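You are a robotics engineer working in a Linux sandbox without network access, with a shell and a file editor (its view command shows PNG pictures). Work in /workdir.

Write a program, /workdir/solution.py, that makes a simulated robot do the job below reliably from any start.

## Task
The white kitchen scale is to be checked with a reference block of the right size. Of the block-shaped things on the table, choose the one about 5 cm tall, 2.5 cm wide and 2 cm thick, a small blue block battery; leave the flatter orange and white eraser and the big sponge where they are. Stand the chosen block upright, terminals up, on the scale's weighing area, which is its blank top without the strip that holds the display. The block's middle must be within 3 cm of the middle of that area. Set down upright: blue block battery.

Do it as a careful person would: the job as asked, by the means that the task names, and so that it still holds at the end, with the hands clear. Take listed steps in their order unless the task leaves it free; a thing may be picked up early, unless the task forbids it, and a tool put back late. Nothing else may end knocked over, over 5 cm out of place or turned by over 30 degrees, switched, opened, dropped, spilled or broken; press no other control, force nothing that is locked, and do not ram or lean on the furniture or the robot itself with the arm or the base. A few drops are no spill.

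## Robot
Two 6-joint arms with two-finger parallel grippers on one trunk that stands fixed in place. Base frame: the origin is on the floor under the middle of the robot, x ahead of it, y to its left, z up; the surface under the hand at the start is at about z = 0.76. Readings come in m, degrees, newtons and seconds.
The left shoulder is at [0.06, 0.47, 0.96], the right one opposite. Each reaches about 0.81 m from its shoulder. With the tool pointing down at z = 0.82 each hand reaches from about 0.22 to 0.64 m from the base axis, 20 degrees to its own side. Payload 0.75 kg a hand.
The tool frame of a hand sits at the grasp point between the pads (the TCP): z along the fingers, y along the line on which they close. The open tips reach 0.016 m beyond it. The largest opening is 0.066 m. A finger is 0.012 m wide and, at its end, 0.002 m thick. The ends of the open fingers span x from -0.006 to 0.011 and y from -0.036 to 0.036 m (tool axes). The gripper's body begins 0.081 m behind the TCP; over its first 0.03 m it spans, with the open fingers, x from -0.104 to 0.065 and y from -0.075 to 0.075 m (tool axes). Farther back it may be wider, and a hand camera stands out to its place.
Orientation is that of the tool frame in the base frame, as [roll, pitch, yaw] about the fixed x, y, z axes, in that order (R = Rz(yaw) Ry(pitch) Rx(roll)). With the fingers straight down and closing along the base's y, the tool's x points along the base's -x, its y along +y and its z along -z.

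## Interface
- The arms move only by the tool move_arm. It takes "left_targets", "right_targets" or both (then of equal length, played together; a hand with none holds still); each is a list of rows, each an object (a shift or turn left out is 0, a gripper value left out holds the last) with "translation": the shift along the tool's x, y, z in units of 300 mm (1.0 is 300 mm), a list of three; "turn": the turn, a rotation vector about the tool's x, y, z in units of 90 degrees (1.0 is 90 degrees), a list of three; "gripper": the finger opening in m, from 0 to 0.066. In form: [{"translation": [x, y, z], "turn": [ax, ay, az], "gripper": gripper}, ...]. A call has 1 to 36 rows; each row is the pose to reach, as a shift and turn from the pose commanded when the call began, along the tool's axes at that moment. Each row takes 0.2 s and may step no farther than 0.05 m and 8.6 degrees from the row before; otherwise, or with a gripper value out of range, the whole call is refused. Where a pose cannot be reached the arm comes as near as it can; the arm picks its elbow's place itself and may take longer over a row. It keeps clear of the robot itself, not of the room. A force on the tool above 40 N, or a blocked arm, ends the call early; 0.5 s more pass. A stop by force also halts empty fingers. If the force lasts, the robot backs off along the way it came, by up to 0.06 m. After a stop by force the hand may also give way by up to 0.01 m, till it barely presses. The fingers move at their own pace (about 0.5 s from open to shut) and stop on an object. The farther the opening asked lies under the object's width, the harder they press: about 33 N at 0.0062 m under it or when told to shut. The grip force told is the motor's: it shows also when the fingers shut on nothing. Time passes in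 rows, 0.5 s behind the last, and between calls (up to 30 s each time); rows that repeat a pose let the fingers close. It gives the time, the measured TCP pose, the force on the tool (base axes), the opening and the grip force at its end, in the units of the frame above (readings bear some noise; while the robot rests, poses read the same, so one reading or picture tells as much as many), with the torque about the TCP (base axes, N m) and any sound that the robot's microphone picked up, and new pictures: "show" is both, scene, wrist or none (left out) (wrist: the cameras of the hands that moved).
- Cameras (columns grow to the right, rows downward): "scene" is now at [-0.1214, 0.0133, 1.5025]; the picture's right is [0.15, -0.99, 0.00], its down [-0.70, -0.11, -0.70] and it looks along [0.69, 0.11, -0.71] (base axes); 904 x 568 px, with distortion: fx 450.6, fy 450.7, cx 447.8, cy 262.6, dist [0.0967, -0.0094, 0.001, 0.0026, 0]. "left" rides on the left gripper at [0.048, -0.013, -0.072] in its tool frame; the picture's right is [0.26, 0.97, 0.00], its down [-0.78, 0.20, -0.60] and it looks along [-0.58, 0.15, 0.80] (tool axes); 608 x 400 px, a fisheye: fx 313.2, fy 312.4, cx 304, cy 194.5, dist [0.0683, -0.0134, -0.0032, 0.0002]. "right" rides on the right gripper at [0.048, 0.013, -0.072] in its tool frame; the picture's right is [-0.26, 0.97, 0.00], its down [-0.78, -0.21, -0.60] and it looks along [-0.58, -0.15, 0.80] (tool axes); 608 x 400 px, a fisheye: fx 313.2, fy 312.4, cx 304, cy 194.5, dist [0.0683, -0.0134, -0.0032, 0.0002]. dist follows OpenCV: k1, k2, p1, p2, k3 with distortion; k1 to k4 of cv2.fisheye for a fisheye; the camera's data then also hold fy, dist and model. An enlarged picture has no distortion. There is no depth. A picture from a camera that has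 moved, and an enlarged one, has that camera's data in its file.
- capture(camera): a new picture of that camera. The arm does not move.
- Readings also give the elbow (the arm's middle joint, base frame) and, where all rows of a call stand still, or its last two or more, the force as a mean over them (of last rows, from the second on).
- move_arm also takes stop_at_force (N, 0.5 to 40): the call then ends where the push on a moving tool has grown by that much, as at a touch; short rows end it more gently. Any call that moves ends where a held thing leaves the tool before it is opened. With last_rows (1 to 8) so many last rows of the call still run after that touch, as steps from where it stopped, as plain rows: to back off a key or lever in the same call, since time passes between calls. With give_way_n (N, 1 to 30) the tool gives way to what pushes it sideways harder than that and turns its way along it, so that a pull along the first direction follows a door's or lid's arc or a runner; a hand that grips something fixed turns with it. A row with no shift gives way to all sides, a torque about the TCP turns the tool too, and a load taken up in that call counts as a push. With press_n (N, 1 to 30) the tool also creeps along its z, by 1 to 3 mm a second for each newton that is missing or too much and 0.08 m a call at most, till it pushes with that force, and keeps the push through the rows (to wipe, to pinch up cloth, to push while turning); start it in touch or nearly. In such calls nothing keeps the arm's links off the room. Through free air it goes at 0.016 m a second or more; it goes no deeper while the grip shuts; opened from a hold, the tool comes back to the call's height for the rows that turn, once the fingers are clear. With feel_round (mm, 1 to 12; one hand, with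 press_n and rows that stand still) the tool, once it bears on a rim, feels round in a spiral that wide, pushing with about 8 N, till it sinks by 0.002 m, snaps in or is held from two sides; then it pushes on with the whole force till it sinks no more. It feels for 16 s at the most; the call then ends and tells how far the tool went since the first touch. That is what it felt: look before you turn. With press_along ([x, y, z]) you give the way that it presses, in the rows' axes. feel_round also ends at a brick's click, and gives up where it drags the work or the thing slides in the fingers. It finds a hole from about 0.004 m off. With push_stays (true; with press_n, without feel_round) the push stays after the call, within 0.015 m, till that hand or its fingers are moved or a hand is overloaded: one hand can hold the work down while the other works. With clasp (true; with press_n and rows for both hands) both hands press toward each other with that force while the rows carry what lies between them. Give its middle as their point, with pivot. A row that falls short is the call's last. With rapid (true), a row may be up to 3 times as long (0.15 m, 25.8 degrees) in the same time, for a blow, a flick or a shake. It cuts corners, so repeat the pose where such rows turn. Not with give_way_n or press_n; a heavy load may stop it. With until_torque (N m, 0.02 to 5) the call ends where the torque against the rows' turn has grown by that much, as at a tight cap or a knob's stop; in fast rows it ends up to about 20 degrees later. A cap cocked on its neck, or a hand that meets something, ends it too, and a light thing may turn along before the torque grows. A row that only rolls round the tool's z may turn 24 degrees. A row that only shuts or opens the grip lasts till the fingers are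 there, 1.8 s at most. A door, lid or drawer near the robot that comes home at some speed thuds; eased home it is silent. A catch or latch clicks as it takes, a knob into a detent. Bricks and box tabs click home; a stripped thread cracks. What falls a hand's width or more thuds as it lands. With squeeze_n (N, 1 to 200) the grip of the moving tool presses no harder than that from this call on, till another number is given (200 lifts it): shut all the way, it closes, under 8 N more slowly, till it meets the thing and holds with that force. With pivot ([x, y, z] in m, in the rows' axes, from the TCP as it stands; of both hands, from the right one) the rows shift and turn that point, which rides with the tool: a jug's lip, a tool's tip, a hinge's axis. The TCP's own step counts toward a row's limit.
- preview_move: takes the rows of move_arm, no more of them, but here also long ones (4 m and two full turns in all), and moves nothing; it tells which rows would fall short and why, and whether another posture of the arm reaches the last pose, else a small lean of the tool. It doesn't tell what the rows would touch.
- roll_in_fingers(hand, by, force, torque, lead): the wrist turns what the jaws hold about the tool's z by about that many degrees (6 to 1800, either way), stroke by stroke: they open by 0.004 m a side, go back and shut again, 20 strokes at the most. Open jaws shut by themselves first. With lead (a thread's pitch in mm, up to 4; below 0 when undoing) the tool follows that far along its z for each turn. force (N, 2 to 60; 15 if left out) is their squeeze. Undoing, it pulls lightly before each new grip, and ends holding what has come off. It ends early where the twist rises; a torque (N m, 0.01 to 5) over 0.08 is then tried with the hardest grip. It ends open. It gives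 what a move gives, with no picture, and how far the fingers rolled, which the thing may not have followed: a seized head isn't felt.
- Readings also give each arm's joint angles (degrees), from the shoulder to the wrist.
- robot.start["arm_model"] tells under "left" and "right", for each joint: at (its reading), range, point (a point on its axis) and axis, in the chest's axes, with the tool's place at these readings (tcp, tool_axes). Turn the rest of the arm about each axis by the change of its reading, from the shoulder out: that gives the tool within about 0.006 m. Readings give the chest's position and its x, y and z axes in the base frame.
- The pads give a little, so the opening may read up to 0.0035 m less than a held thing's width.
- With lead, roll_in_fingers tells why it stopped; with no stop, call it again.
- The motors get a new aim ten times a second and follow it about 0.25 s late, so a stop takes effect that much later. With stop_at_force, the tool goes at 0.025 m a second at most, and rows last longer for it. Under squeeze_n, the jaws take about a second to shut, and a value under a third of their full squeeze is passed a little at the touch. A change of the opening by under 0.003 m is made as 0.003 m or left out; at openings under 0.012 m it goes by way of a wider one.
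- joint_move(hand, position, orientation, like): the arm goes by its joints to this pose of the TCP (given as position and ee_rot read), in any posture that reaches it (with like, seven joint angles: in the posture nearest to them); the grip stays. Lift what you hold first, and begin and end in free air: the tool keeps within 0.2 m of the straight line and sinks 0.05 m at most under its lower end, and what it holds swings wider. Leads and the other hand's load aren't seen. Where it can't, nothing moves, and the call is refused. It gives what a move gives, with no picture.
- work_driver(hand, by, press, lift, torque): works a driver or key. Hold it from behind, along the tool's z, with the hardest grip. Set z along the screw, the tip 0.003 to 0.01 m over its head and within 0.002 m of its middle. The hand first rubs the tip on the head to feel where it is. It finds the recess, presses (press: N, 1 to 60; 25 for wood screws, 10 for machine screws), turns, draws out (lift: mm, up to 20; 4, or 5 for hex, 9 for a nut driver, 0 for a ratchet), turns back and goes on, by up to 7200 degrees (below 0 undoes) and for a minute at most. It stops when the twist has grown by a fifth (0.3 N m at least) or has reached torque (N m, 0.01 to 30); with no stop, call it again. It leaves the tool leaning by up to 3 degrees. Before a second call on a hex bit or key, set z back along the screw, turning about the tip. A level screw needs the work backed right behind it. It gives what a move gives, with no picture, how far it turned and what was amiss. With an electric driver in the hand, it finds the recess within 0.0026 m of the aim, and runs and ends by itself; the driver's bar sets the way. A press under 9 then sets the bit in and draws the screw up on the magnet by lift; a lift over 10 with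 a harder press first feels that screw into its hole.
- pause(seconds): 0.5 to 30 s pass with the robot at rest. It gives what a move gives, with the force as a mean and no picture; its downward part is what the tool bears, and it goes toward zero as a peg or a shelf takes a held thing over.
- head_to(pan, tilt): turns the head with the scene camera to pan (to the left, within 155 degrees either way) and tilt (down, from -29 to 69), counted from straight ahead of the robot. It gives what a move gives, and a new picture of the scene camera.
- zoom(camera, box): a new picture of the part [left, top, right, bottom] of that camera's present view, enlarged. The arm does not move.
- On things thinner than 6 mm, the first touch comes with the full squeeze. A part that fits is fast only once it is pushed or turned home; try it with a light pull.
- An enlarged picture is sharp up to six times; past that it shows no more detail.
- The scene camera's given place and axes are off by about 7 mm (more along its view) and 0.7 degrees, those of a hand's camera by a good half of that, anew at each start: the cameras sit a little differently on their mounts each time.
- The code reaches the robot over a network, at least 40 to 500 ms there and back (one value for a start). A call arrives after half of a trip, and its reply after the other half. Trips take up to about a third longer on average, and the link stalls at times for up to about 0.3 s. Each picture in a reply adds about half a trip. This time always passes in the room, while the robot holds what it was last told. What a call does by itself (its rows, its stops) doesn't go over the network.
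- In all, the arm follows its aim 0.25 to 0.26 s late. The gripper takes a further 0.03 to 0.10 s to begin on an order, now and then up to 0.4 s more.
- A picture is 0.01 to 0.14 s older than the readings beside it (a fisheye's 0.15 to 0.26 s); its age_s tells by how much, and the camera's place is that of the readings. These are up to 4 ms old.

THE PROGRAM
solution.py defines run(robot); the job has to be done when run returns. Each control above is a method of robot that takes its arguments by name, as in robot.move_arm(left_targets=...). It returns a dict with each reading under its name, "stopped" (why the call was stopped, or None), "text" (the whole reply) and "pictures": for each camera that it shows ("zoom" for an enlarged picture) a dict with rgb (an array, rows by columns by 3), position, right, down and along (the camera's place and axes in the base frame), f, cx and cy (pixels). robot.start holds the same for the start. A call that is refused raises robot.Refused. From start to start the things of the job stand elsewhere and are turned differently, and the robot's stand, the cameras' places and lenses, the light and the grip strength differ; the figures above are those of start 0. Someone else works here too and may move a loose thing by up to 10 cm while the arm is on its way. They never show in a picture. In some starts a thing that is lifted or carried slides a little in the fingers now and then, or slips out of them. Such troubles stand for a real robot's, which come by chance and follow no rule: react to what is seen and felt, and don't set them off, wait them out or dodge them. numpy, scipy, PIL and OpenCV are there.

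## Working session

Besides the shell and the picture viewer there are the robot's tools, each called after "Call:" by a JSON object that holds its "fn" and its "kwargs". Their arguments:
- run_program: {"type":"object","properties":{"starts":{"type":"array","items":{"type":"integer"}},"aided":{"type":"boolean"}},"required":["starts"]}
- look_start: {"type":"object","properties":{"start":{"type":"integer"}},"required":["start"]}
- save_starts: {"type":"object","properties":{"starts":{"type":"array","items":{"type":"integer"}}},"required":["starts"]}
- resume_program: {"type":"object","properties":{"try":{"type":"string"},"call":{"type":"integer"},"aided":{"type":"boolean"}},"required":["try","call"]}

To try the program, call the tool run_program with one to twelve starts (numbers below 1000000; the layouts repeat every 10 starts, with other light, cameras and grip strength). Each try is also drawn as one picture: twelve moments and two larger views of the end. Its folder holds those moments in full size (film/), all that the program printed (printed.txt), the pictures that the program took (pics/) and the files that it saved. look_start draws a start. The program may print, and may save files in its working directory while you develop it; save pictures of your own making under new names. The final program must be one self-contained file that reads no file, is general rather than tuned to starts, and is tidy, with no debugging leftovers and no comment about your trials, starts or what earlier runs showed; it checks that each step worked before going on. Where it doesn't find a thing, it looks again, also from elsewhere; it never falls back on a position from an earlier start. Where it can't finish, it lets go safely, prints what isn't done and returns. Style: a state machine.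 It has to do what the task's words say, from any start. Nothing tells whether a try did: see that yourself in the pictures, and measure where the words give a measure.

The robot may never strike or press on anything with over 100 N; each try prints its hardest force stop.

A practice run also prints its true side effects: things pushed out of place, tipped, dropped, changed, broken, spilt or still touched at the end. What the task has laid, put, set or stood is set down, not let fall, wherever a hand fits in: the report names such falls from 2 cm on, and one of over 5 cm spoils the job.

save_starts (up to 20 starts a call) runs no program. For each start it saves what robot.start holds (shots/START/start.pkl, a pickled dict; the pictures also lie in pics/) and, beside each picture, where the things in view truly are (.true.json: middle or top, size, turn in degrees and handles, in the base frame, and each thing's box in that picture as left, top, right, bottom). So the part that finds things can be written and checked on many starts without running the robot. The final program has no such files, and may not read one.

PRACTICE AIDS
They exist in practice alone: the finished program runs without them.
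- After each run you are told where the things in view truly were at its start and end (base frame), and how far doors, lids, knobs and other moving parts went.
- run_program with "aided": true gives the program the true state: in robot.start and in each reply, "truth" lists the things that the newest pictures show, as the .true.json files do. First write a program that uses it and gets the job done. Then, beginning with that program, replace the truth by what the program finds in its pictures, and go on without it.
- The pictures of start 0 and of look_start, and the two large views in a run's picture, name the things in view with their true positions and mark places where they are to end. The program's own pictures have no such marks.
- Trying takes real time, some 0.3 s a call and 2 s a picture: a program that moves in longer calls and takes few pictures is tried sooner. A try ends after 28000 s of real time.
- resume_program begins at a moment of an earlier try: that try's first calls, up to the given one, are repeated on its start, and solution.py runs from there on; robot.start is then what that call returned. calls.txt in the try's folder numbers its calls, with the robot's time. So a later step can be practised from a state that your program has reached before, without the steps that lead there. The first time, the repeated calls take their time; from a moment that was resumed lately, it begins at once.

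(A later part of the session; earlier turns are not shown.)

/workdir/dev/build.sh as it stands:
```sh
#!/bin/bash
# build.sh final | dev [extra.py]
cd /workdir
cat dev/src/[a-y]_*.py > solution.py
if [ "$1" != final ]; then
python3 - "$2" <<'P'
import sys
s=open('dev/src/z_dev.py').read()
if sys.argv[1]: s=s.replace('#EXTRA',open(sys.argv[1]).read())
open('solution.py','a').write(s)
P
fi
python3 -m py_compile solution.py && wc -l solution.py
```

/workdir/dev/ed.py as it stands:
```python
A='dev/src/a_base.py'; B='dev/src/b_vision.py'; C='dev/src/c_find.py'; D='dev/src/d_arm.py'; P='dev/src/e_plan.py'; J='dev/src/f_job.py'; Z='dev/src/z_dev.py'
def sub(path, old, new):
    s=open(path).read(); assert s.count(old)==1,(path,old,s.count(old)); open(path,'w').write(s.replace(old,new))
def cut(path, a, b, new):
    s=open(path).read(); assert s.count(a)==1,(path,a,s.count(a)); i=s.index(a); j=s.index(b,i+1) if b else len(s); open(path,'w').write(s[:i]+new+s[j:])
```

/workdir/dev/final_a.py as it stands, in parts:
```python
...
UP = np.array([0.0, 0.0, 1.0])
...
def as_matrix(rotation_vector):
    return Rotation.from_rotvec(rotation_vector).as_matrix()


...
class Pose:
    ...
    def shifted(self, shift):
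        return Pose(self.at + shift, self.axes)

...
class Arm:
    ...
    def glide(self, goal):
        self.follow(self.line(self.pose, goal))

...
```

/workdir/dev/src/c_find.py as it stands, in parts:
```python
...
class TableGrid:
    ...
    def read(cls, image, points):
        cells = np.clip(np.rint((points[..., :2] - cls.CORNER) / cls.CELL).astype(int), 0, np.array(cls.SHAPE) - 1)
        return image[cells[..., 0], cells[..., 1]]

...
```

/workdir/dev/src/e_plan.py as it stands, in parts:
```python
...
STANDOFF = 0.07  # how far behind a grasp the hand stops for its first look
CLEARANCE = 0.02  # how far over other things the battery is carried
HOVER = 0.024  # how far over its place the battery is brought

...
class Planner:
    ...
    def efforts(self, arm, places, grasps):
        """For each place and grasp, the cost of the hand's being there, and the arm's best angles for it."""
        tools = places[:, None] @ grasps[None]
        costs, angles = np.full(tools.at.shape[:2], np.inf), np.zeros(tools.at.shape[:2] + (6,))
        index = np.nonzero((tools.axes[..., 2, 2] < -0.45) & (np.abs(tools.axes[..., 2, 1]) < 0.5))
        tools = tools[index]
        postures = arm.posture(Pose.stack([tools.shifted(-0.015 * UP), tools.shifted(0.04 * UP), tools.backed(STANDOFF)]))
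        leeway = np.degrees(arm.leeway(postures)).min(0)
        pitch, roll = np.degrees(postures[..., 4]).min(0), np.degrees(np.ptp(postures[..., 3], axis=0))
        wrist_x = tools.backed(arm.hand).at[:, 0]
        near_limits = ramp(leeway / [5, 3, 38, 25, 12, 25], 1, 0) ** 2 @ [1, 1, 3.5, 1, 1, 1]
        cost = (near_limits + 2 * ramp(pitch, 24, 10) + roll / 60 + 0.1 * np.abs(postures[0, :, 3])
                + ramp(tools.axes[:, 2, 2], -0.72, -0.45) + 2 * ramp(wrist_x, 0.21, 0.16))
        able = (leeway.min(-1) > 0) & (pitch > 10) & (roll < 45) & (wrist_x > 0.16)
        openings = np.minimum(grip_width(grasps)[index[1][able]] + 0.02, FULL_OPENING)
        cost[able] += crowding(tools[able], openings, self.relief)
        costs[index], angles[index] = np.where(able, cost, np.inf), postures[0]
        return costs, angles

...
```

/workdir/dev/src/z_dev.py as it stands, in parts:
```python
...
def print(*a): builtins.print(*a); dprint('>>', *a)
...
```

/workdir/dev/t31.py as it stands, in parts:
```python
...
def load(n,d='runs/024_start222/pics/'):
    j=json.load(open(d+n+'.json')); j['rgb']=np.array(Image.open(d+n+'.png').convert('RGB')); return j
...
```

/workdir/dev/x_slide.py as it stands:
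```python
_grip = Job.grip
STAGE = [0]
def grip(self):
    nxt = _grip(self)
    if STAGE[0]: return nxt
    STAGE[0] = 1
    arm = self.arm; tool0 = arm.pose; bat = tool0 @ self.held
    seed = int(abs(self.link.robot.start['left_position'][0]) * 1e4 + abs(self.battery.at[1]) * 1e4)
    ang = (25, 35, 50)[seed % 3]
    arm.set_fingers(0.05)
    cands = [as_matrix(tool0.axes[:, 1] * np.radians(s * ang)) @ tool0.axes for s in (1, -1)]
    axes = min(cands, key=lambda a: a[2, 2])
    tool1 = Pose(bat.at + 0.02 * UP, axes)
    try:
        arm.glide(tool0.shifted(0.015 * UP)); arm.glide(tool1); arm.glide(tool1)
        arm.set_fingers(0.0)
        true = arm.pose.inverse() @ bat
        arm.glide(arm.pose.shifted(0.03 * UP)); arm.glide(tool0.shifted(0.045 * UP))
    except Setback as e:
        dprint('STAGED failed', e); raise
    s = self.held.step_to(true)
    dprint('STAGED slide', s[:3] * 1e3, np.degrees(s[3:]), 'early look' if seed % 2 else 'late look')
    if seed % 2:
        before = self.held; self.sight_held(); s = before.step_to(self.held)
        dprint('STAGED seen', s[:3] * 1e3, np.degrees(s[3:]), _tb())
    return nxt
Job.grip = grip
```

```bash
cd /workdir; for s in 141 142; do echo == $s; awk '/STAGED|\[grip\]/{f=1} f' runs/026_start$s/out.txt | grep -v "fit mir" | cut -c1-210 | sed -n 1,24p; done; python3 - <<'E'
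import pickle,numpy as np
for s in (141,142):
    L=pickle.load(open(f'runs/026_start{s}/log.pkl','rb')); print('==',s)
    n=0
    for k,(c,t,kw,r) in enumerate(L):
        if t in('grip','carry') and 'left_position' in r and n<22:
            n+=1; T={o['name']:o for o in r.get('truth',[])}
            b=T.get('block battery'); sc=T.get('kitchen scale')
            print(k,c,t,r['time_s'],r['left_position'],r['left_force'],r['left_finger_gap'],b and (b['centre'],b['tilt'],b['foot_top_z']),sc and (sc['centre'],sc['yaw']))
E
```

```text
== 141
[grip] t=31.9 cpu=0.5 left q=[-47, 63, 57, 18, 83, -140] gap=0.0166 bat=[426, 164, 783] x85 z[-0.01, 0.0, 1.0] T[0.42, 0.166, 0.784] y85.0 t0
     move n=2 z=797.6 e=[ 1.1  0.3 -0.9] dq=[ 0.2 -0.1  0.2 -0.1 -0.6 -0.3]
     move n=7 z=802.1 e=[ 0.4  0.5 -1.3] dq=[ 0.   0.2 -0.1  0.1  0.  -0.3]
     move n=1 z=802.7 e=[-0.6  1.1 -0.7] dq=[ 0.  -0.1  0.3 -0.  -0.1  0.4]
     move n=3 z=832.0 e=[-0.1  0.1 -1.1] dq=[ 0.   0.3 -0.3 -0.1  0.3 -0.1]
     move n=7 z=827.7 e=[ 0.4  0.3 -0.7] dq=[ 0.1 -0.1  0.2 -0.1 -0.3  0.1]
STAGED slide [ 3.7  0.2 18.8] [  0.3 -25.    0. ] late look
     move n=21 z=821.4 e=[ 6.4  7.4 -3.3] dq=[ 0.7  0.3  0.2  0.4  0.3 -0. ]
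     fit bat d=[-2.8  0.3 -4.5] [1.2 2.2 0.1] seen 1.00 m 0.45 -> [450, -41, 817] x-19 z[0.05, -0.02, 1.0] T[0.447, -0.038, 0.798] y-21.0 t24
     fit bat d=[  5.5  -2.1 -20.7] [ -7.  -22.1  -0.1] seen 1.00 m 0.89 -> [458, -43, 801] x-20 z[-0.36, 0.12, 0.92] T[0.447, -0.038, 0.798] y-21.0 t24
[carry] t=50.8 cpu=3.7 left q=[-57, 66, 44, 21, 51, -50] gap=0.0166 bat=[426, 164, 783] x85 z[-0.01, 0.0, 1.0] T[0.447, -0.039, 0.798] y-21.0 t24
   goal [447, -48, 801] x-20 z[0.0, 0.0, 1.0]
     move n=3 z=845.3 e=[-7.  -4.4 -0.5] dq=[-0.7  0.3 -0.5 -0.3  0.8  0. ]
     fit bat d=[ 1.8 -0.  -0.9] [1.2 0.7 0.5] seen 1.00 m 0.93 -> [451, -47, 825] x-20 z[-0.37, 0.12, 0.92] T[0.441, -0.042, 0.822] y-21.0 t23
[carry] t=61.7 cpu=7.0 left q=[-58, 64, 42, 20, 54, -49] gap=0.0166 bat=[426, 164, 783] x85 z[-0.01, 0.0, 1.0] T[0.441, -0.043, 0.823] y-21.0 t23
   goal [348, 134, 783] x60 z[0.0, 0.0, 1.0]
     move n=16 z=827.1 e=[ 1.3 -0.5  0.5] dq=[ 0.2  0.1 -0.3 -0.3  0.1  0.5]
     fit bat d=[-0.4  0.5 -0.6] [-0.3  1.3 -0. ] seen 1.00 m 0.95 -> [349, 134, 807] x60 z[0.02, 0.02, 1.0] T[0.342, 0.133, 0.809] y59.0 t1
[carry] t=69.0 cpu=2.0 left q=[-50, 40, 84, 2, 58, -113] gap=0.0166 bat=[426, 164, 783] x85 z[-0.01, 0.0, 1.0] T[0.342, 0.133, 0.809] y59.0 t1
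   goal [348, 134, 783] x60 z[0.0, 0.0, 1.0]
     move n=1 z=815.8 e=[-0.7 -0.1 -0.8] dq=[-0.   0.1 -0.  -0.2 -0.1  0.1]
     touch want 803 got 803 [810.6, 808.5, 803.6, 801.2, 798.7, 797.5, 797.3, 797.3, 797.5] Fz [4, 6, 12, 12, 5] T[0.339, 0.133, 0.784] y59.0 t1
     fit bat d=[-0.3  0.3 -0.6] [-0.2  0.8  0.2] seen 1.00 m 0.92 -> [346, 133, 782] x60 z[0.0, 0.02, 1.0] T[0.339, 0.133, 0.784] y59.0 t1
[set_down] t=81.9 cpu=1.0 left q=[-50, 43, 86, 2, 54, -114] gap=0.0525 bat=[348, 134, 783] x60 z[0.0, 0.0, 1.0] T[0.339, 0.133, 0.784] y59.0 t0
== 142
[grip] t=32.7 cpu=0.5 left q=[-51, 60, 69, 57, 48, -112] gap=0.0166 bat=[503, 107, 783] x-164 z[-0.01, 0.01, 1.0] T[0.508, 0.112, 0.784] y-165.0 t0
     move n=2 z=801.5 e=[-0.4  0.2 -2.7] dq=[ 0.   0.2 -0.3 -0.6  0.   0.4]
     move n=9 z=801.6 e=[-1.4 -0.1 -0.3] dq=[-0.1 -0.   0.2  0.   0.1  0.1]
     move n=1 z=802.9 e=[ 0.2 -1.1  1. ] dq=[-0.   0.1 -0.2 -0.1  0.1  0.1]
     move n=3 z=830.0 e=[-1.5  1.2 -2.6] dq=[ 0.1 -0.   0.5 -0.1 -0.1 -0.1]
     move n=9 z=833.6 e=[ 1.1  0.6 -0.6] dq=[ 0.2  0.   0.  -0.1 -0.4  0.1]
STAGED slide [-0.5  5.  15.3] [ -0.4 -34.7   0.1] late look
     move n=20 z=837.3 e=[ 1.6 -0.9  5.4] dq=[ 0.1 -0.5 -0.  -0.1 -0.1  0.1]
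     fit bat d=[-0.7  1.2 -1.5] [ 0.6  0.4 -0.1] seen 1.00 m 0.13 -> [441, -157, 829] x129 z[0.0, -0.01, 1.0] T[0.433, -0.136, 0.801] y138.0 t68
     fit bat d=[-0.8  1.1 -1.3] [ 1.6  1.3 -0.1] seen 1.00 m 0.12 -> [441, -157, 829] x129 z[0.02, -0.03, 1.0] T[0.433, -0.136, 0.801] y138.0 t68
     fit bat d=[ -4.4   4.7 -34.6] [-16.6 -14.2   0.1] seen 0.81 m 0.30 -> [437, -153, 795] x129 z[-0.24, 0.29, 0.93] T[0.433, -0.136, 0.801] y138.0 t68
[carry] t=51.8 cpu=4.3 left q=[-60, 74, 30, 10, 32, -23] gap=0.0126 bat=[503, 107, 783] x-164 z[-0.01, 0.01, 1.0] T[0.433, -0.136, 0.801] y138.0 t68
   goal [440, -157, 801] x130 z[0.0, 0.0, 1.0]
     move n=23 z=835.7 e=[  52.9 -183.9   21.8] dq=[  7.5   9.1 -22.4 -32.9 -44.1  95.9]
[carry] t=61.5 cpu=3.4 left q=[-60, 75, 29, 10, 32, -23] gap=0.0 bat=[503, 107, 783] x-164 z[-0.01, 0.01, 1.0] T[0.43, -0.086, 0.787] y177.0 t90
   goal [390, 24, 783] x-150 z[0.0, 0.0, 1.0]
>> Setback in carry: stopped in row 1 (left hand): the held thing left the tool; the commanded pose is now the measured one
[recover] t=61.5 cpu=0.0 left q=[-60, 75, 29, 10, 32, -23] gap=0.0 bat=[503, 107, 783] x-164 z[-0.01, 0.01, 1.0] T[0.43, -0.086, 0.787] y177.0 t90
     move n=6 z=897.5 e=[ 0.9 -1.9 15.2] dq=[ 0.  -1.3  0.3  0.2 -0.6 -0.1]
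[withdraw] t=63.8 cpu=0.0 left q=[-60, 58, 50, 14, 26, -27] gap=0.0 bat=[503, 107, 783] x-164 z[-0.01, 0.01, 1.0] T[0.43, -0.086, 0.787] y177.0 t90
     move n=20 z=1029.6 e=[-0.8 -0.3 -0.5] dq=[-0.2 -0.1  0.3  0.2  0.  -0.2]
     guesses flat786 [340, 423, 187, 426] | flat777~73 [433, 475, 480, 347] | edge791 [360, 471, 357, 493] | flat778~111 [507, 473, 507, 364] | edge781~71 [590, 487, 629, 429]
[survey] t=73.0 cpu=4.3 left q=[-11, -6, 103, 0, 84, 0] gap=0.0661 bat=None T[0.43, -0.086, 0.787] y177.0 t90
[judge] t=73.0 cpu=0.0 left q=[-11, -6, 103, 0, 84, 0] gap=0.0661 bat=[430, -93, 786] x178 z[-0.03, -1.0, 0.0] T[0.43, -0.086, 0.787] y177.0 t90
== 141
16 move_arm grip 31.9 [0.4164, 0.174, 0.7755] [-6.7, 7.6, 6.0] 0.0166 ([0.42, 0.166, 0.784], 0, [0.76, 0.809]) ([0.42, -0.05, 0.769], -90.0)
18 move_arm grip 33.9 [0.4144, 0.1741, 0.7757] [-4.5, 0.8, 9.5] 0.0481 ([0.42, 0.166, 0.784], 0, [0.76, 0.808]) ([0.42, -0.05, 0.769], -90.0)
19 move_arm grip 35.3 [0.4176, 0.174, 0.7896] [13.9, -15.7, -9.1] 0.0497 ([0.42, 0.166, 0.784], 0, [0.76, 0.808]) ([0.42, -0.05, 0.769], -90.0)
20 move_arm grip 37.7 [0.4204, 0.1738, 0.7967] [15.9, -14.5, -5.9] 0.0497 ([0.42, 0.166, 0.784], 0, [0.76, 0.808]) ([0.42, -0.05, 0.769], -90.0)
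21 move_arm grip 38.8 [0.4194, 0.1744, 0.7973] [15.3, -13.7, -5.7] 0.0497 ([0.42, 0.166, 0.784], 0, [0.76, 0.808]) ([0.42, -0.05, 0.769], -90.0)
22 move_arm grip 40.5 [0.4192, 0.1742, 0.7977] [3.0, -2.3, -1.7] 0.0166 ([0.42, 0.166, 0.785], 0, [0.76, 0.809]) ([0.42, -0.05, 0.769], -90.0)
23 move_arm grip 42.2 [0.4191, 0.1737, 0.8266] [-2.4, 0.7, -10.6] 0.0166 ([0.42, 0.166, 0.813], 0, [0.789, 0.838]) ([0.42, -0.05, 0.769], -90.0)
24 move_arm grip 44.6 [0.4172, 0.1736, 0.8196] [-15.9, 16.9, 2.2] 0.0166 ([0.421, 0.17, 0.809], 25, [0.781, 0.836]) ([0.42, -0.05, 0.769], -90.0)
25 move_arm carry 50.8 [0.4497, -0.0322, 0.8105] [-11.5, 23.5, 4.4] 0.0166 ([0.447, -0.038, 0.798], 24, [0.77, 0.826]) ([0.406, -0.124, 0.769], -106.0)
28 move_arm carry 61.7 [0.4428, -0.0371, 0.8344] [0.6, -1.0, -9.8] 0.0166 ([0.441, -0.042, 0.822], 23, [0.794, 0.85]) ([0.406, -0.126, 0.769], -107.0)
31 move_arm carry 69.0 [0.3433, 0.1405, 0.822] [11.2, -13.3, -7.1] 0.0166 ([0.342, 0.133, 0.809], 1, [0.784, 0.833]) ([0.406, -0.126, 0.769], -107.0)
61 move_arm grip 114.6 [0.3188, 0.4199, 1.0269] [-0.6, -0.2, 0.3] 0.0655 ([0.339, 0.133, 0.784], 0, [0.76, 0.809]) ([0.406, -0.126, 0.769], -107.0)
63 move_arm carry 117.0 [0.3188, 0.4199, 1.0269] [0.0, 0.2, 0.7] 0.0655 ([0.339, 0.132, 0.817], 1, [0.793, 0.842]) ([0.406, -0.126, 0.769], -107.0)
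66 move_arm carry 124.4 [0.3189, 0.4199, 1.0268] [-0.6, 0.8, -0.2] 0.0655 ([0.422, -0.123, 0.828], 0, [0.803, 0.852]) ([0.406, -0.126, 0.769], -107.0)
== 142
16 move_arm grip 32.7 [0.5035, 0.1195, 0.7776] [-8.3, 9.3, 6.2] 0.0166 ([0.508, 0.112, 0.784], 0, [0.76, 0.809]) ([0.42, -0.15, 0.769], -90.0)
18 move_arm grip 34.9 [0.5036, 0.1192, 0.7775] [-10.6, 10.9, 5.7] 0.0497 ([0.508, 0.112, 0.784], 0, [0.76, 0.808]) ([0.42, -0.15, 0.769], -90.0)
19 move_arm grip 36.4 [0.5031, 0.1193, 0.7898] [12.2, -14.9, -10.4] 0.0497 ([0.508, 0.112, 0.784], 0, [0.76, 0.808]) ([0.42, -0.15, 0.769], -90.0)
20 move_arm grip 39.4 [0.5027, 0.1097, 0.7943] [-19.3, 16.4, 3.0] 0.0497 ([0.508, 0.112, 0.784], 0, [0.76, 0.808]) ([0.42, -0.15, 0.769], -90.0)
21 move_arm grip 40.6 [0.5043, 0.1087, 0.7956] [-7.0, 4.9, 3.6] 0.0497 ([0.508, 0.112, 0.784], 0, [0.76, 0.808]) ([0.42, -0.15, 0.769], -90.0)
22 move_arm grip 42.0 [0.5058, 0.108, 0.7953] [-8.9, 8.2, 3.0] 0.0166 ([0.51, 0.108, 0.784], 0, [0.76, 0.809]) ([0.42, -0.15, 0.769], -90.0)
23 move_arm grip 43.7 [0.5044, 0.1087, 0.8227] [-2.4, 0.3, -9.9] 0.0166 ([0.509, 0.109, 0.811], 0, [0.787, 0.836]) ([0.42, -0.15, 0.769], -90.0)
24 move_arm grip 46.7 [0.5048, 0.1191, 0.8217] [2.1, 0.0, 4.2] 0.0166 ([0.516, 0.115, 0.819], 35, [0.791, 0.846]) ([0.42, -0.15, 0.769], -90.0)
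25 move_arm carry 51.8 [0.4425, -0.1467, 0.8294] [-16.1, 28.4, 5.8] 0.0126 ([0.433, -0.136, 0.801], 68, [0.778, 0.823]) ([0.417, -0.165, 0.769], -96.0)
28 move_arm carry 61.5 [0.4411, -0.1473, 0.8278] [-6.0, 11.0, 0.2] 0.0 ([0.43, -0.086, 0.787], 90, [0.778, 0.795]) ([0.417, -0.165, 0.769], -96.0)
45 move_arm grip 100.6 [0.3191, 0.4202, 1.0279] [-3.6, 0.6, -0.9] 0.0661 ([0.435, -0.086, 0.787], 90, [0.778, 0.796]) ([0.417, -0.165, 0.769], -96.0)
47 move_arm carry 104.0 [0.3189, 0.4202, 1.0279] [-4.6, 1.0, -4.3] 0.0661 ([0.442, -0.04, 0.769], 90, [0.76, 0.777]) ([0.417, -0.165, 0.769], -96.0)
61 move_arm grip 132.5 [0.3192, 0.4204, 1.0285] [-0.5, -0.6, 0.0] 0.0661 ([0.443, -0.039, 0.769], 90, [0.76, 0.778]) ([0.417, -0.165, 0.769], -96.0)
63 move_arm carry 135.4 [0.3192, 0.4205, 1.0285] [-0.3, -0.1, -1.2] 0.0661 ([0.443, -0.038, 0.832], 91, [0.823, 0.841]) ([0.417, -0.165, 0.769], -96.0)
66 move_arm carry 143.9 [0.3194, 0.4207, 1.028] [2.3, -0.1, 3.0] 0.0661 ([0.436, -0.167, 0.828], 1, [0.803, 0.852]) ([0.417, -0.165, 0.769], -96.0)
```

View /workdir/runs/026_start141/film.png

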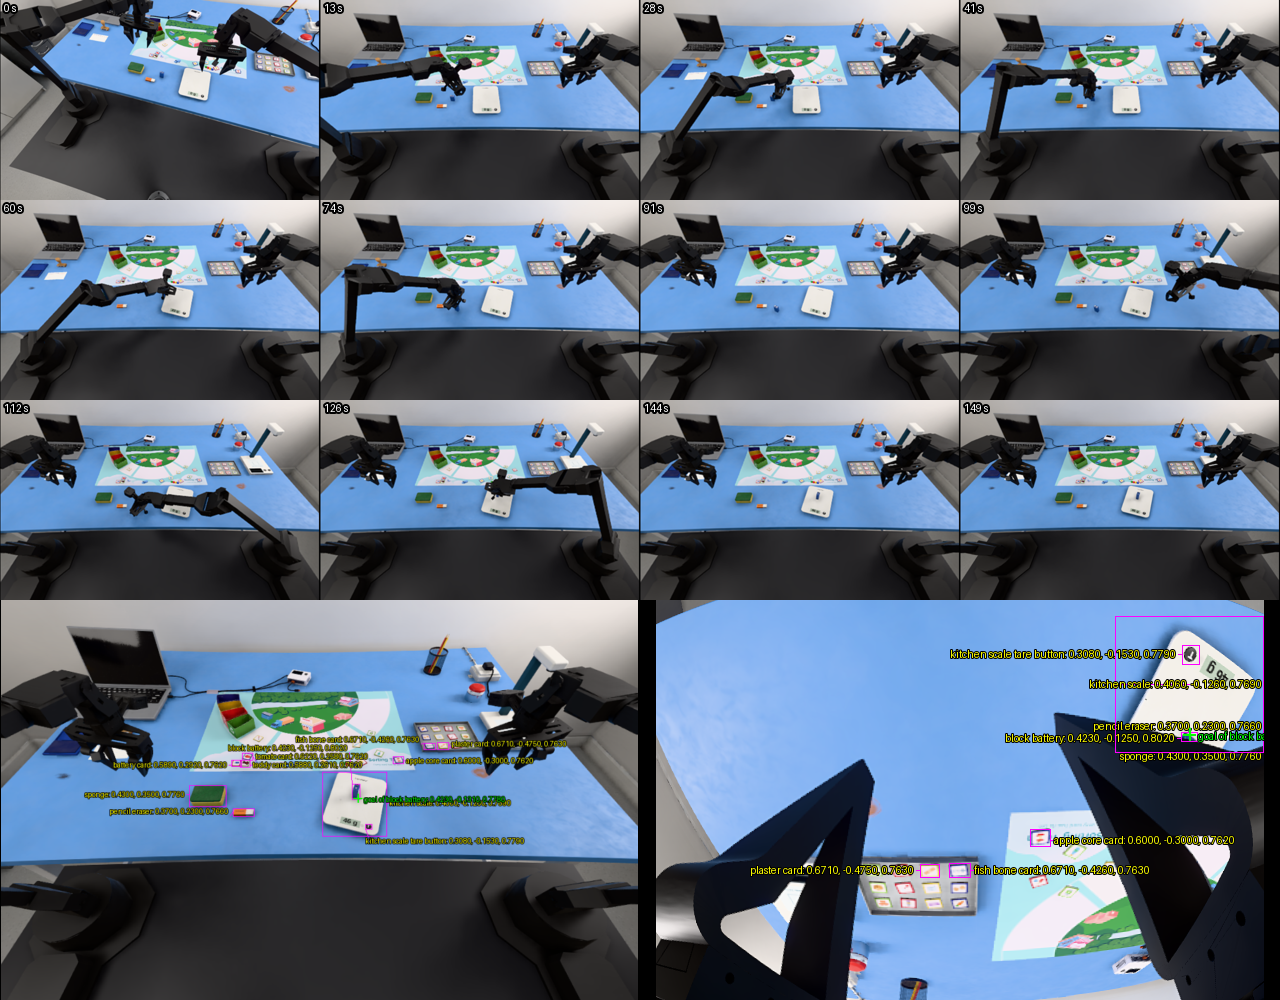

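```bash
cd /workdir; cat > dev/t38.py <<'E'
import glob,pickle,os,numpy as np
from scipy.spatial.transform import Rotation as Ro
tot=0
for f in sorted(glob.glob('runs/*/log.pkl')):
    d=os.path.dirname(f)
    if d[5:8] in('026',) or d[5:8]<'007': continue
    L=pickle.load(open(f,'rb')); prev=None; tot+=1; n=0
    for k,e in enumerate(L):
        if len(e)!=4: break
        c,t,kw,r=e
        if c!='move_arm': continue
        side='left' if 'left_targets' in kw else 'right'
        b=[o for o in r.get('truth',[]) if o['name']=='block battery']
        g=r[side+'_finger_gap']
        if not b: continue
        b=b[0]; R=Ro.from_euler('xyz',r[side+'_ee_rot'],degrees=True).as_matrix(); p=np.array(r[side+'_position'])
        rel=R.T@(np.array(b['centre'])-p); hang=p[2]-b['foot_top_z'][0]
        hold=0.008<g<0.03 and t not in('close_in','line_up','approach')
        if prev is not None and hold:
            n+=1; mv=np.linalg.norm(rel-prev[0])
            if mv>0.007: print(d[5:],k,t,'move#',n,'rows',len(kw[side+'_targets']),'dt %.1f'%(r['time_s']-prev[2]),'slid %.0f'%(mv*1e3),'hang %+.0f'%((hang-prev[1])*1e3),'tilt',prev[3],'->',b['tilt'])
        if prev is not None and g<0.008: print(d[5:],k,t,'move#',n+1,'rows',len(kw[side+'_targets']),'OUT',(r['stopped'] or '')[:18],'foot was %.0f'%(prev[4]*1e3-760))
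        if not hold: n=0
        prev=(rel,hang,r['time_s'],b['tilt'],b['foot_top_z'][0]) if hold else None
print(tot)
E
python3 dev/t38.py
```

```text
007_start11 11 lift move# 1 rows 5 OUT stopped in row 5 ( foot was 0
007_start12 11 lift move# 1 rows 5 OUT stopped in row 5 ( foot was 0
007_start18 12 over move# 2 rows 14 dt 3.8 slid 7 hang +4 tilt 1 -> 3
007_start4 12 over move# 2 rows 12 dt 3.5 slid 9 hang +0 tilt 1 -> 4
007_start8 12 over move# 2 rows 14 dt 3.8 slid 7 hang +4 tilt 1 -> 3
007_start9 11 lift move# 1 rows 5 OUT stopped in row 5 ( foot was 0
012_start2 21 carry move# 2 rows 21 dt 6.7 slid 7 hang +5 tilt 1 -> 1
012_start4 20 carry move# 1 rows 4 dt 2.7 slid 14 hang +14 tilt 0 -> 11
012_start4 26 carry move# 3 rows 15 dt 6.1 slid 8 hang +6 tilt 11 -> 2
012_start7 21 carry move# 2 rows 22 dt 8.8 slid 15 hang -10 tilt 1 -> 2
013_start0 47 carry move# 2 rows 27 dt 7.9 slid 27 hang +12 tilt 90 -> 4
013_start1 21 stage move# 2 rows 11 dt 2.9 slid 8 hang +13 tilt 0 -> 28
013_start1 72 carry move# 2 rows 24 dt 7.3 slid 29 hang +33 tilt 89 -> 5
013_start6 19 stage move# 2 rows 15 dt 3.8 slid 8 hang +9 tilt 1 -> 33
014_start0 42 carry move# 2 rows 25 dt 7.8 slid 24 hang +4 tilt 90 -> 1
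014_start3 19 stage move# 2 rows 13 dt 3.3 slid 13 hang -6 tilt 0 -> 38
014_start6 19 stage move# 2 rows 15 dt 3.9 slid 7 hang +9 tilt 1 -> 34
014_start6 44 carry move# 2 rows 28 dt 8.1 slid 22 hang +13 tilt 90 -> 1
014_start7 19 stage move# 2 rows 15 dt 4.6 slid 13 hang -5 tilt 0 -> 39
015_start10 19 stage move# 2 rows 14 dt 3.6 slid 11 hang +9 tilt 0 -> 31
015_start10 41 carry move# 2 rows 27 dt 7.8 slid 26 hang +21 tilt 90 -> 3
015_start15 43 carry move# 2 rows 33 dt 10.8 slid 13 hang +27 tilt 89 -> 3
015_start2 19 stage move# 2 rows 14 dt 3.6 slid 9 hang +2 tilt 0 -> 39
015_start3 21 stage move# 2 rows 11 dt 2.9 slid 12 hang +3 tilt 0 -> 31
015_start3 44 carry move# 2 rows 28 dt 7.8 slid 20 hang -3 tilt 90 -> 1
018_start16 21 stage move# 2 rows 34 dt 7.6 slid 17 hang +17 tilt 1 -> 39
018_start16 50 carry move# 2 rows 23 dt 6.8 slid 8 hang +18 tilt 90 -> 1
018_start17 19 stage move# 2 rows 16 dt 4.2 slid 10 hang +1 tilt 0 -> 28
019_start22 21 carry move# 2 rows 21 dt 7.1 slid 8 hang +8 tilt 0 -> 3
019_start23 18 carry move# 1 rows 4 dt 2.1 slid 9 hang +10 tilt 0 -> 4
019_start23 24 carry move# 3 rows 18 dt 5.7 slid 8 hang +2 tilt 4 -> 1
019_start25 25 carry move# 2 rows 31 dt 8.7 slid 7 hang -6 tilt 0 -> 1
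019_start26 21 carry move# 2 rows 27 dt 8.8 slid 14 hang +6 tilt 0 -> 1
019_start27 21 carry move# 2 rows 21 dt 6.8 slid 12 hang -10 tilt 0 -> 4
019_start29 18 carry move# 1 rows 4 dt 3.4 slid 15 hang +17 tilt 0 -> 7
019_start29 24 carry move# 3 rows 22 OUT stopped in row 8 ( foot was 24
019_start29 158 put_back move# 1 rows 3 dt 2.5 slid 12 hang +12 tilt 90 -> 90
020_start35 21 carry move# 2 rows 31 dt 8.9 slid 8 hang -6 tilt 0 -> 2
020_start36 21 carry move# 2 rows 28 dt 8.6 slid 13 hang +7 tilt 0 -> 1
021_start45 29 carry move# 2 rows 31 OUT stopped in row 8 ( foot was 39
021_start45 59 carry move# 2 rows 25 dt 7.8 slid 35 hang +39 tilt 91 -> 3
022_start51 19 carry move# 1 rows 5 OUT stopped in row 5 ( foot was 0
022_start51 38 carry move# 2 rows 22 dt 8.0 slid 24 hang +31 tilt 90 -> 0
022_start52 22 carry move# 2 rows 21 dt 8.6 slid 8 hang +10 tilt 1 -> 6
022_start53 24 carry move# 2 rows 18 dt 6.7 slid 8 hang +3 tilt 1 -> 0
023_start60 56 carry move# 2 rows 31 dt 8.7 slid 28 hang +28 tilt 90 -> 1
023_start61 73 carry move# 2 rows 25 dt 9.0 slid 22 hang -0 tilt 90 -> 3
023_start62 57 carry move# 2 rows 24 dt 8.1 slid 7 hang +7 tilt 90 -> 3
023_start64 19 carry move# 1 rows 5 OUT stopped in row 5 ( foot was 0
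023_start64 96 carry move# 2 rows 26 dt 8.5 slid 27 hang +27 tilt 89 -> 2
023_start67 21 carry move# 1 rows 4 dt 2.1 slid 10 hang +11 tilt 0 -> 22
023_start67 55 carry move# 2 rows 15 dt 5.6 slid 14 hang -7 tilt 0 -> 7
023_start67 75 carry move# 2 rows 28 dt 8.2 slid 19 hang +8 tilt 90 -> 1
023_start68 19 carry move# 1 rows 4 dt 2.6 slid 20 hang +16 tilt 0 -> 53
023_start68 22 carry move# 2 rows 11 OUT stopped in row 9 ( foot was 18
023_start68 45 carry move# 2 rows 31 dt 8.9 slid 12 hang +20 tilt 90 -> 1
025_start67 21 carry move# 2 rows 25 dt 7.6 slid 13 hang -5 tilt 0 -> 4
025_start68 18 carry move# 1 rows 4 OUT stopped in row 4 ( foot was 0
025_start68 68 carry move# 1 rows 6 dt 2.4 slid 8 hang +9 tilt 90 -> 87
025_start68 71 carry move# 2 rows 27 dt 7.8 slid 11 hang +8 tilt 87 -> 7
82
```

```bash
cd /workdir; python3 - <<'E'
exec(open('dev/ed.py').read())
sub(P,'CLEARANCE = 0.02  # how far over other things the battery is carried','CLEARANCE = 0.03  # how far over other things the battery is carried: as far as it can slide down in the fingers')
sub(P,'HOVER = 0.024','HOVER = 0.032')
sub(P,'tools.shifted(0.04 * UP)','tools.shifted(0.05 * UP)')
s=open('dev/x_slide.py').read()
s=s.replace("arm.glide(tool0.shifted(0.045 * UP))","arm.glide(tool0.shifted(0.05 * UP))")
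open('dev/x_slide.py','w').write(s)
E
dev/build.sh dev dev/x_slide.py
```

```text
1487 solution.py
```

Call:
{"fn": "run_program", "kwargs": {"starts": [141,142,146,147,148,149], "aided": true}}

```text
start 141: the program ran to its end; ended at 142 s after 106 calls; force stops 0; side effects: none; picture: runs/027_start141/film.png
truly, at the start (base frame, m): block battery middle [0.42, 0.166, 0.784], turned 85.0 degrees; kitchen scale pan top [0.438, -0.05, 0.778], turned -90.0 degrees; kitchen scale tare button middle [0.334, -0.105, 0.779], slid to -0.0 (shut 0.0, open 0.002); pencil eraser middle [0.37, 0.23, 0.766], turned -90.0 degrees; kitchen scale middle [0.42, -0.05, 0.769], turned -90.0 degrees; sponge middle [0.43, 0.35, 0.776]; teddy card middle [0.588, 0.261, 0.762], turned -92.0 degrees; battery card middle [0.589, 0.292, 0.762], turned -91.0 degrees; tomato card middle [0.622, 0.258, 0.762], turned -105.0 degrees; banana peel card middle [0.595, -0.025, 0.762], turned -59.0 degrees; light bulb card middle [0.59, -0.165, 0.762], turned -57.0 degrees
truly, at the end (base frame, m): block battery middle [0.439, -0.05, 0.802], turned -21.0 degrees; kitchen scale pan top [0.438, -0.05, 0.778], turned -90.0 degrees; sponge middle [0.43, 0.35, 0.776]; pencil eraser middle [0.37, 0.23, 0.766], turned -90.0 degrees; kitchen scale tare button middle [0.334, -0.105, 0.779], slid to -0.0 (shut 0.0, open 0.002); battery card middle [0.589, 0.292, 0.762], turned -91.0 degrees; apple core card middle [0.6, -0.3, 0.762], turned -82.0 degrees; teddy card middle [0.588, 0.261, 0.762], turned -92.0 degrees; tomato card middle [0.622, 0.258, 0.762], turned -105.0 degrees; fish bone card middle [0.671, -0.426, 0.763], turned -83.0 degrees; plaster card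 middle [0.671, -0.475, 0.763], turned -89.0 degrees
truly, parts that move: kitchen scale tare button slides from 0 (shut) to 2 (open) mm: -0 at the start, -0 to -0 on the way, -0 at the end
Done: the battery stands upright, 1 mm from the middle of the weighing area.

start 142: the program ran to its end; ended at 322 s after 221 calls; force stops 0; side effects: none; picture: runs/027_start142/film.png
truly, at the start (base frame, m): block battery middle [0.507, 0.115, 0.784], turned -164.0 degrees; kitchen scale pan top [0.438, -0.15, 0.778], turned -90.0 degrees; kitchen scale tare button middle [0.334, -0.205, 0.779], slid to -0.0 (shut 0.0, open 0.002); kitchen scale middle [0.42, -0.15, 0.769], turned -90.0 degrees; pencil eraser middle [0.37, 0.13, 0.766], turned -90.0 degrees; sponge middle [0.43, 0.25, 0.776]; banana peel card middle [0.595, -0.125, 0.762], turned -59.0 degrees; teddy card middle [0.588, 0.161, 0.762], turned -92.0 degrees; battery card middle [0.589, 0.192, 0.762], turned -91.0 degrees; light bulb card middle [0.59, -0.265, 0.762], turned -57.0 degrees; tomato card middle [0.622, 0.158, 0.762], turned -105.0 degrees; cracked cup card middle [0.625, -0.195, 0.762], turned -89.0 degrees; bottle card middle [0.635, -0.335, 0.762], turned -119.0 degrees; toothbrush card middle [0.685, -0.255, 0.762], turned -99.0 degrees; apple core card middle [0.6, -0.4, 0.762], turned -82.0 degrees
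truly, at the end (base frame, m): block battery middle [0.449, -0.15, 0.802], turned -142.0 degrees; kitchen scale pan top [0.438, -0.15, 0.778], turned -90.0 degrees; sponge middle [0.43, 0.25, 0.776]; kitchen scale tare button middle [0.334, -0.205, 0.779], slid to -0.0 (shut 0.0, open 0.002); kitchen scale middle [0.42, -0.15, 0.769], turned -90.0 degrees; apple core card middle [0.6, -0.4, 0.762], turned -82.0 degrees; pencil eraser middle [0.37, 0.13, 0.766], turned -90.0 degrees; light bulb card middle [0.59, -0.265, 0.762], turned -57.0 degrees; bottle card middle [0.635, -0.335, 0.762], turned -119.0 degrees; battery card middle [0.589, 0.192, 0.762], turned -91.0 degrees
truly, parts that move: kitchen scale tare button slides from 0 (shut) to 2 (open) mm: -0 at the start, -0 to -0 on the way, -0 at the end
Setback in carry: stopped in row 4 (right hand): the held thing left the tool; the commanded pose is now the measured one
Setback in carry: stopped in row 6 (right hand): the held thing left the tool; the commanded pose is now the measured one
Setback in carry: stopped in row 8 (right hand): the held thing left the tool; the commanded pose is now the measured one
Setback in approach: right hand would fall short: row 32, 33, 34, 35, 36 (row 32: joint 2 at its end (1 is at the shoulder); short by 0.017 m and 238.0 degrees; another posture of the arm reaches the last pose)
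Done: the battery stands upright, 10 mm from the middle of the weighing area.

start 146: the program ran to its end; ended at 112 s after 75 calls; force stops 0; side effects: none; picture: runs/027_start146/film.png
truly, at the start (base frame, m): block battery middle [0.46, 0.092, 0.784], turned 137.0 degrees; kitchen scale pan top [0.438, -0.15, 0.778], turned -90.0 degrees; pencil eraser middle [0.37, 0.13, 0.766], turned -90.0 degrees; sponge middle [0.43, 0.25, 0.776]; kitchen scale tare button middle [0.334, -0.205, 0.779], slid to -0.0 (shut 0.0, open 0.002); kitchen scale middle [0.42, -0.15, 0.769], turned -90.0 degrees; teddy card middle [0.588, 0.161, 0.762], turned -92.0 degrees; battery card middle [0.589, 0.192, 0.762], turned -91.0 degrees; tomato card middle [0.622, 0.158, 0.762], turned -105.0 degrees; banana peel card middle [0.595, -0.125, 0.762], turned -59.0 degrees; light bulb card middle [0.59, -0.265, 0.762], turned -57.0 degrees; cracked cup card middle [0.625, -0.195, 0.762], turned -89.0 degrees
truly, at the end (base frame, m): block battery middle [0.437, -0.146, 0.802], turned 30.0 degrees; kitchen scale pan top [0.438, -0.15, 0.778], turned -90.0 degrees; sponge middle [0.43, 0.25, 0.776]; kitchen scale tare button middle [0.334, -0.205, 0.779], slid to -0.0 (shut 0.0, open 0.002); kitchen scale middle [0.42, -0.15, 0.769], turned -90.0 degrees; apple core card middle [0.6, -0.4, 0.762], turned -82.0 degrees; pencil eraser middle [0.37, 0.13, 0.766], turned -90.0 degrees; light bulb card middle [0.59, -0.265, 0.762], turned -57.0 degrees; bottle card middle [0.635, -0.335, 0.762], turned -119.0 degrees; battery card middle [0.589, 0.192, 0.762], turned -91.0 degrees; fish bone card middle [0.671, -0.527, 0.763], turned -83.0 degrees
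truly, parts that move: kitchen scale tare button slides from 0 (shut) to 2 (open) mm: -0 at the start, -0 to -0 on the way, -0 at the end
Setback in grip: the way is out of the arm's reach
Done: the battery stands upright, 4 mm from the middle of the weighing area.

start 147: the program ran to its end; ended at 210 s after 131 calls; force stops 0; side effects: none; picture: runs/027_start147/film.png
truly, at the start (base frame, m): block battery middle [0.506, 0.204, 0.784], turned -19.0 degrees; kitchen scale pan top [0.438, -0.1, 0.778], turned -90.0 degrees; kitchen scale tare button middle [0.334, -0.155, 0.779], slid to -0.0 (shut 0.0, open 0.002); kitchen scale middle [0.42, -0.1, 0.769], turned -90.0 degrees; pencil eraser middle [0.37, 0.18, 0.766], turned -90.0 degrees; sponge middle [0.43, 0.3, 0.776]; banana peel card middle [0.595, -0.075, 0.762], turned -59.0 degrees; light bulb card middle [0.59, -0.215, 0.762], turned -57.0 degrees; cracked cup card middle [0.625, -0.145, 0.762], turned -89.0 degrees
truly, at the end (base frame, m): block battery middle [0.438, -0.103, 0.802], turned 130.0 degrees; kitchen scale pan top [0.438, -0.1, 0.778], turned -90.0 degrees; sponge middle [0.43, 0.3, 0.776]; pencil eraser middle [0.37, 0.18, 0.766], turned -90.0 degrees; kitchen scale tare button middle [0.334, -0.155, 0.779], slid to -0.0 (shut 0.0, open 0.002); apple core card middle [0.6, -0.35, 0.762], turned -82.0 degrees; battery card middle [0.589, 0.242, 0.762], turned -91.0 degrees; kitchen scale middle [0.42, -0.1, 0.769], turned -90.0 degrees; teddy card middle [0.588, 0.211, 0.762], turned -92.0 degrees; light bulb card middle [0.59, -0.215, 0.762], turned -57.0 degrees; bottle card middle [0.635, -0.285, 0.762], turned -119.0 degrees; fish bone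 card middle [0.671, -0.477, 0.763], turned -83.0 degrees
truly, parts that move: kitchen scale tare button slides from 0 (shut) to 2 (open) mm: -0 at the start, -0 to -0 on the way, -0 at the end
Setback in carry: stopped in row 16 (left hand): the held thing left the tool; the commanded pose is now the measured one
Done: the battery stands upright, 3 mm from the middle of the weighing area.

start 148: the program ran to its end; ended at 146 s after 98 calls; force stops 0; side effects: none; picture: runs/027_start148/film.png
truly, at the start (base frame, m): block battery middle [0.494, 0.203, 0.784], turned 155.0 degrees; kitchen scale pan top [0.438, -0.05, 0.778], turned -90.0 degrees; pencil eraser middle [0.37, 0.23, 0.766], turned -90.0 degrees; kitchen scale tare button middle [0.334, -0.105, 0.779], slid to -0.0 (shut 0.0, open 0.002); sponge middle [0.43, 0.35, 0.776]; kitchen scale middle [0.42, -0.05, 0.769], turned -90.0 degrees; teddy card middle [0.588, 0.261, 0.762], turned -92.0 degrees; battery card middle [0.589, 0.292, 0.762], turned -91.0 degrees; tomato card middle [0.622, 0.258, 0.762], turned -105.0 degrees; light bulb card middle [0.59, -0.165, 0.762], turned -57.0 degrees; banana peel card middle [0.595, -0.025, 0.762], turned -59.0 degrees; cracked cup card middle [0.625, -0.095, 0.762], turned -89.0 degrees; bottle card middle [0.635, -0.235, 0.762], turned -119.0 degrees; apple core card middle [0.6, -0.3, 0.762], turned -82.0 degrees; cigarette end card middle [0.725, 0.23, 0.762], turned -121.0 degrees; toothbrush card middle [0.685, -0.155, 0.762], turned -99.0 degrees
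truly, at the end (base frame, m): block battery middle [0.436, -0.05, 0.802], turned 92.0 degrees; kitchen scale pan top [0.438, -0.05, 0.778], turned -90.0 degrees; sponge middle [0.43, 0.35, 0.776]; pencil eraser middle [0.37, 0.23, 0.766], turned -90.0 degrees; battery card middle [0.589, 0.292, 0.762], turned -91.0 degrees; kitchen scale tare button middle [0.334, -0.105, 0.779], slid to -0.0 (shut 0.0, open 0.002); apple core card middle [0.6, -0.3, 0.762], turned -82.0 degrees; teddy card middle [0.588, 0.261, 0.762], turned -92.0 degrees; tomato card middle [0.622, 0.258, 0.762], turned -105.0 degrees; fish bone card middle [0.671, -0.426, 0.763], turned -83.0 degrees; plaster card middle [0.671, -0.475, 0.763], turned -89.0 degrees
truly, parts that move: kitchen scale tare button slides from 0 (shut) to 2 (open) mm: -0 at the start, -0 to -0 on the way, -0 at the end
Done: the battery stands upright, 3 mm from the middle of the weighing area.

start 149: the program ran to its end; ended at 164 s after 110 calls; force stops 0; side effects: none; picture: runs/027_start149/film.png
truly, at the start (base frame, m): block battery middle [0.507, 0.188, 0.784], turned 101.0 degrees; kitchen scale pan top [0.438, -0.15, 0.778], turned -90.0 degrees; kitchen scale tare button middle [0.334, -0.205, 0.779], slid to -0.0 (shut 0.0, open 0.002); kitchen scale middle [0.42, -0.15, 0.769], turned -90.0 degrees; sponge middle [0.43, 0.25, 0.776]; pencil eraser middle [0.37, 0.13, 0.766], turned -90.0 degrees; banana peel card middle [0.595, -0.125, 0.762], turned -59.0 degrees; battery card middle [0.589, 0.192, 0.762], turned -91.0 degrees; teddy card middle [0.588, 0.161, 0.762], turned -92.0 degrees; light bulb card middle [0.59, -0.265, 0.762], turned -57.0 degrees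; cracked cup card middle [0.625, -0.195, 0.762], turned -89.0 degrees; tomato card middle [0.622, 0.158, 0.762], turned -105.0 degrees; bottle card middle [0.635, -0.335, 0.762], turned -119.0 degrees; apple core card middle [0.6, -0.4, 0.762], turned -82.0 degrees; toothbrush card middle [0.685, -0.255, 0.762], turned -99.0 degrees; cigarette end card middle [0.725, 0.13, 0.762], turned -121.0 degrees
truly, at the end (base frame, m): block battery middle [0.439, -0.145, 0.802], turned 99.0 degrees; kitchen scale pan top [0.438, -0.15, 0.778], turned -90.0 degrees; sponge middle [0.43, 0.25, 0.776]; kitchen scale tare button middle [0.334, -0.205, 0.779], slid to -0.0 (shut 0.0, open 0.002); kitchen scale middle [0.42, -0.15, 0.769], turned -90.0 degrees; apple core card middle [0.6, -0.4, 0.762], turned -82.0 degrees; pencil eraser middle [0.37, 0.13, 0.766], turned -90.0 degrees; light bulb card middle [0.59, -0.265, 0.762], turned -57.0 degrees; bottle card middle [0.635, -0.335, 0.762], turned -119.0 degrees; battery card middle [0.589, 0.192, 0.762], turned -91.0 degrees
truly, parts that move: kitchen scale tare button slides from 0 (shut) to 2 (open) mm: -0 at the start, -0 to -0 on the way, -0 at the end
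Setback in approach: the battery seems to have been moved
Done: the battery stands upright, 5 mm from the middle of the weighing area.
```

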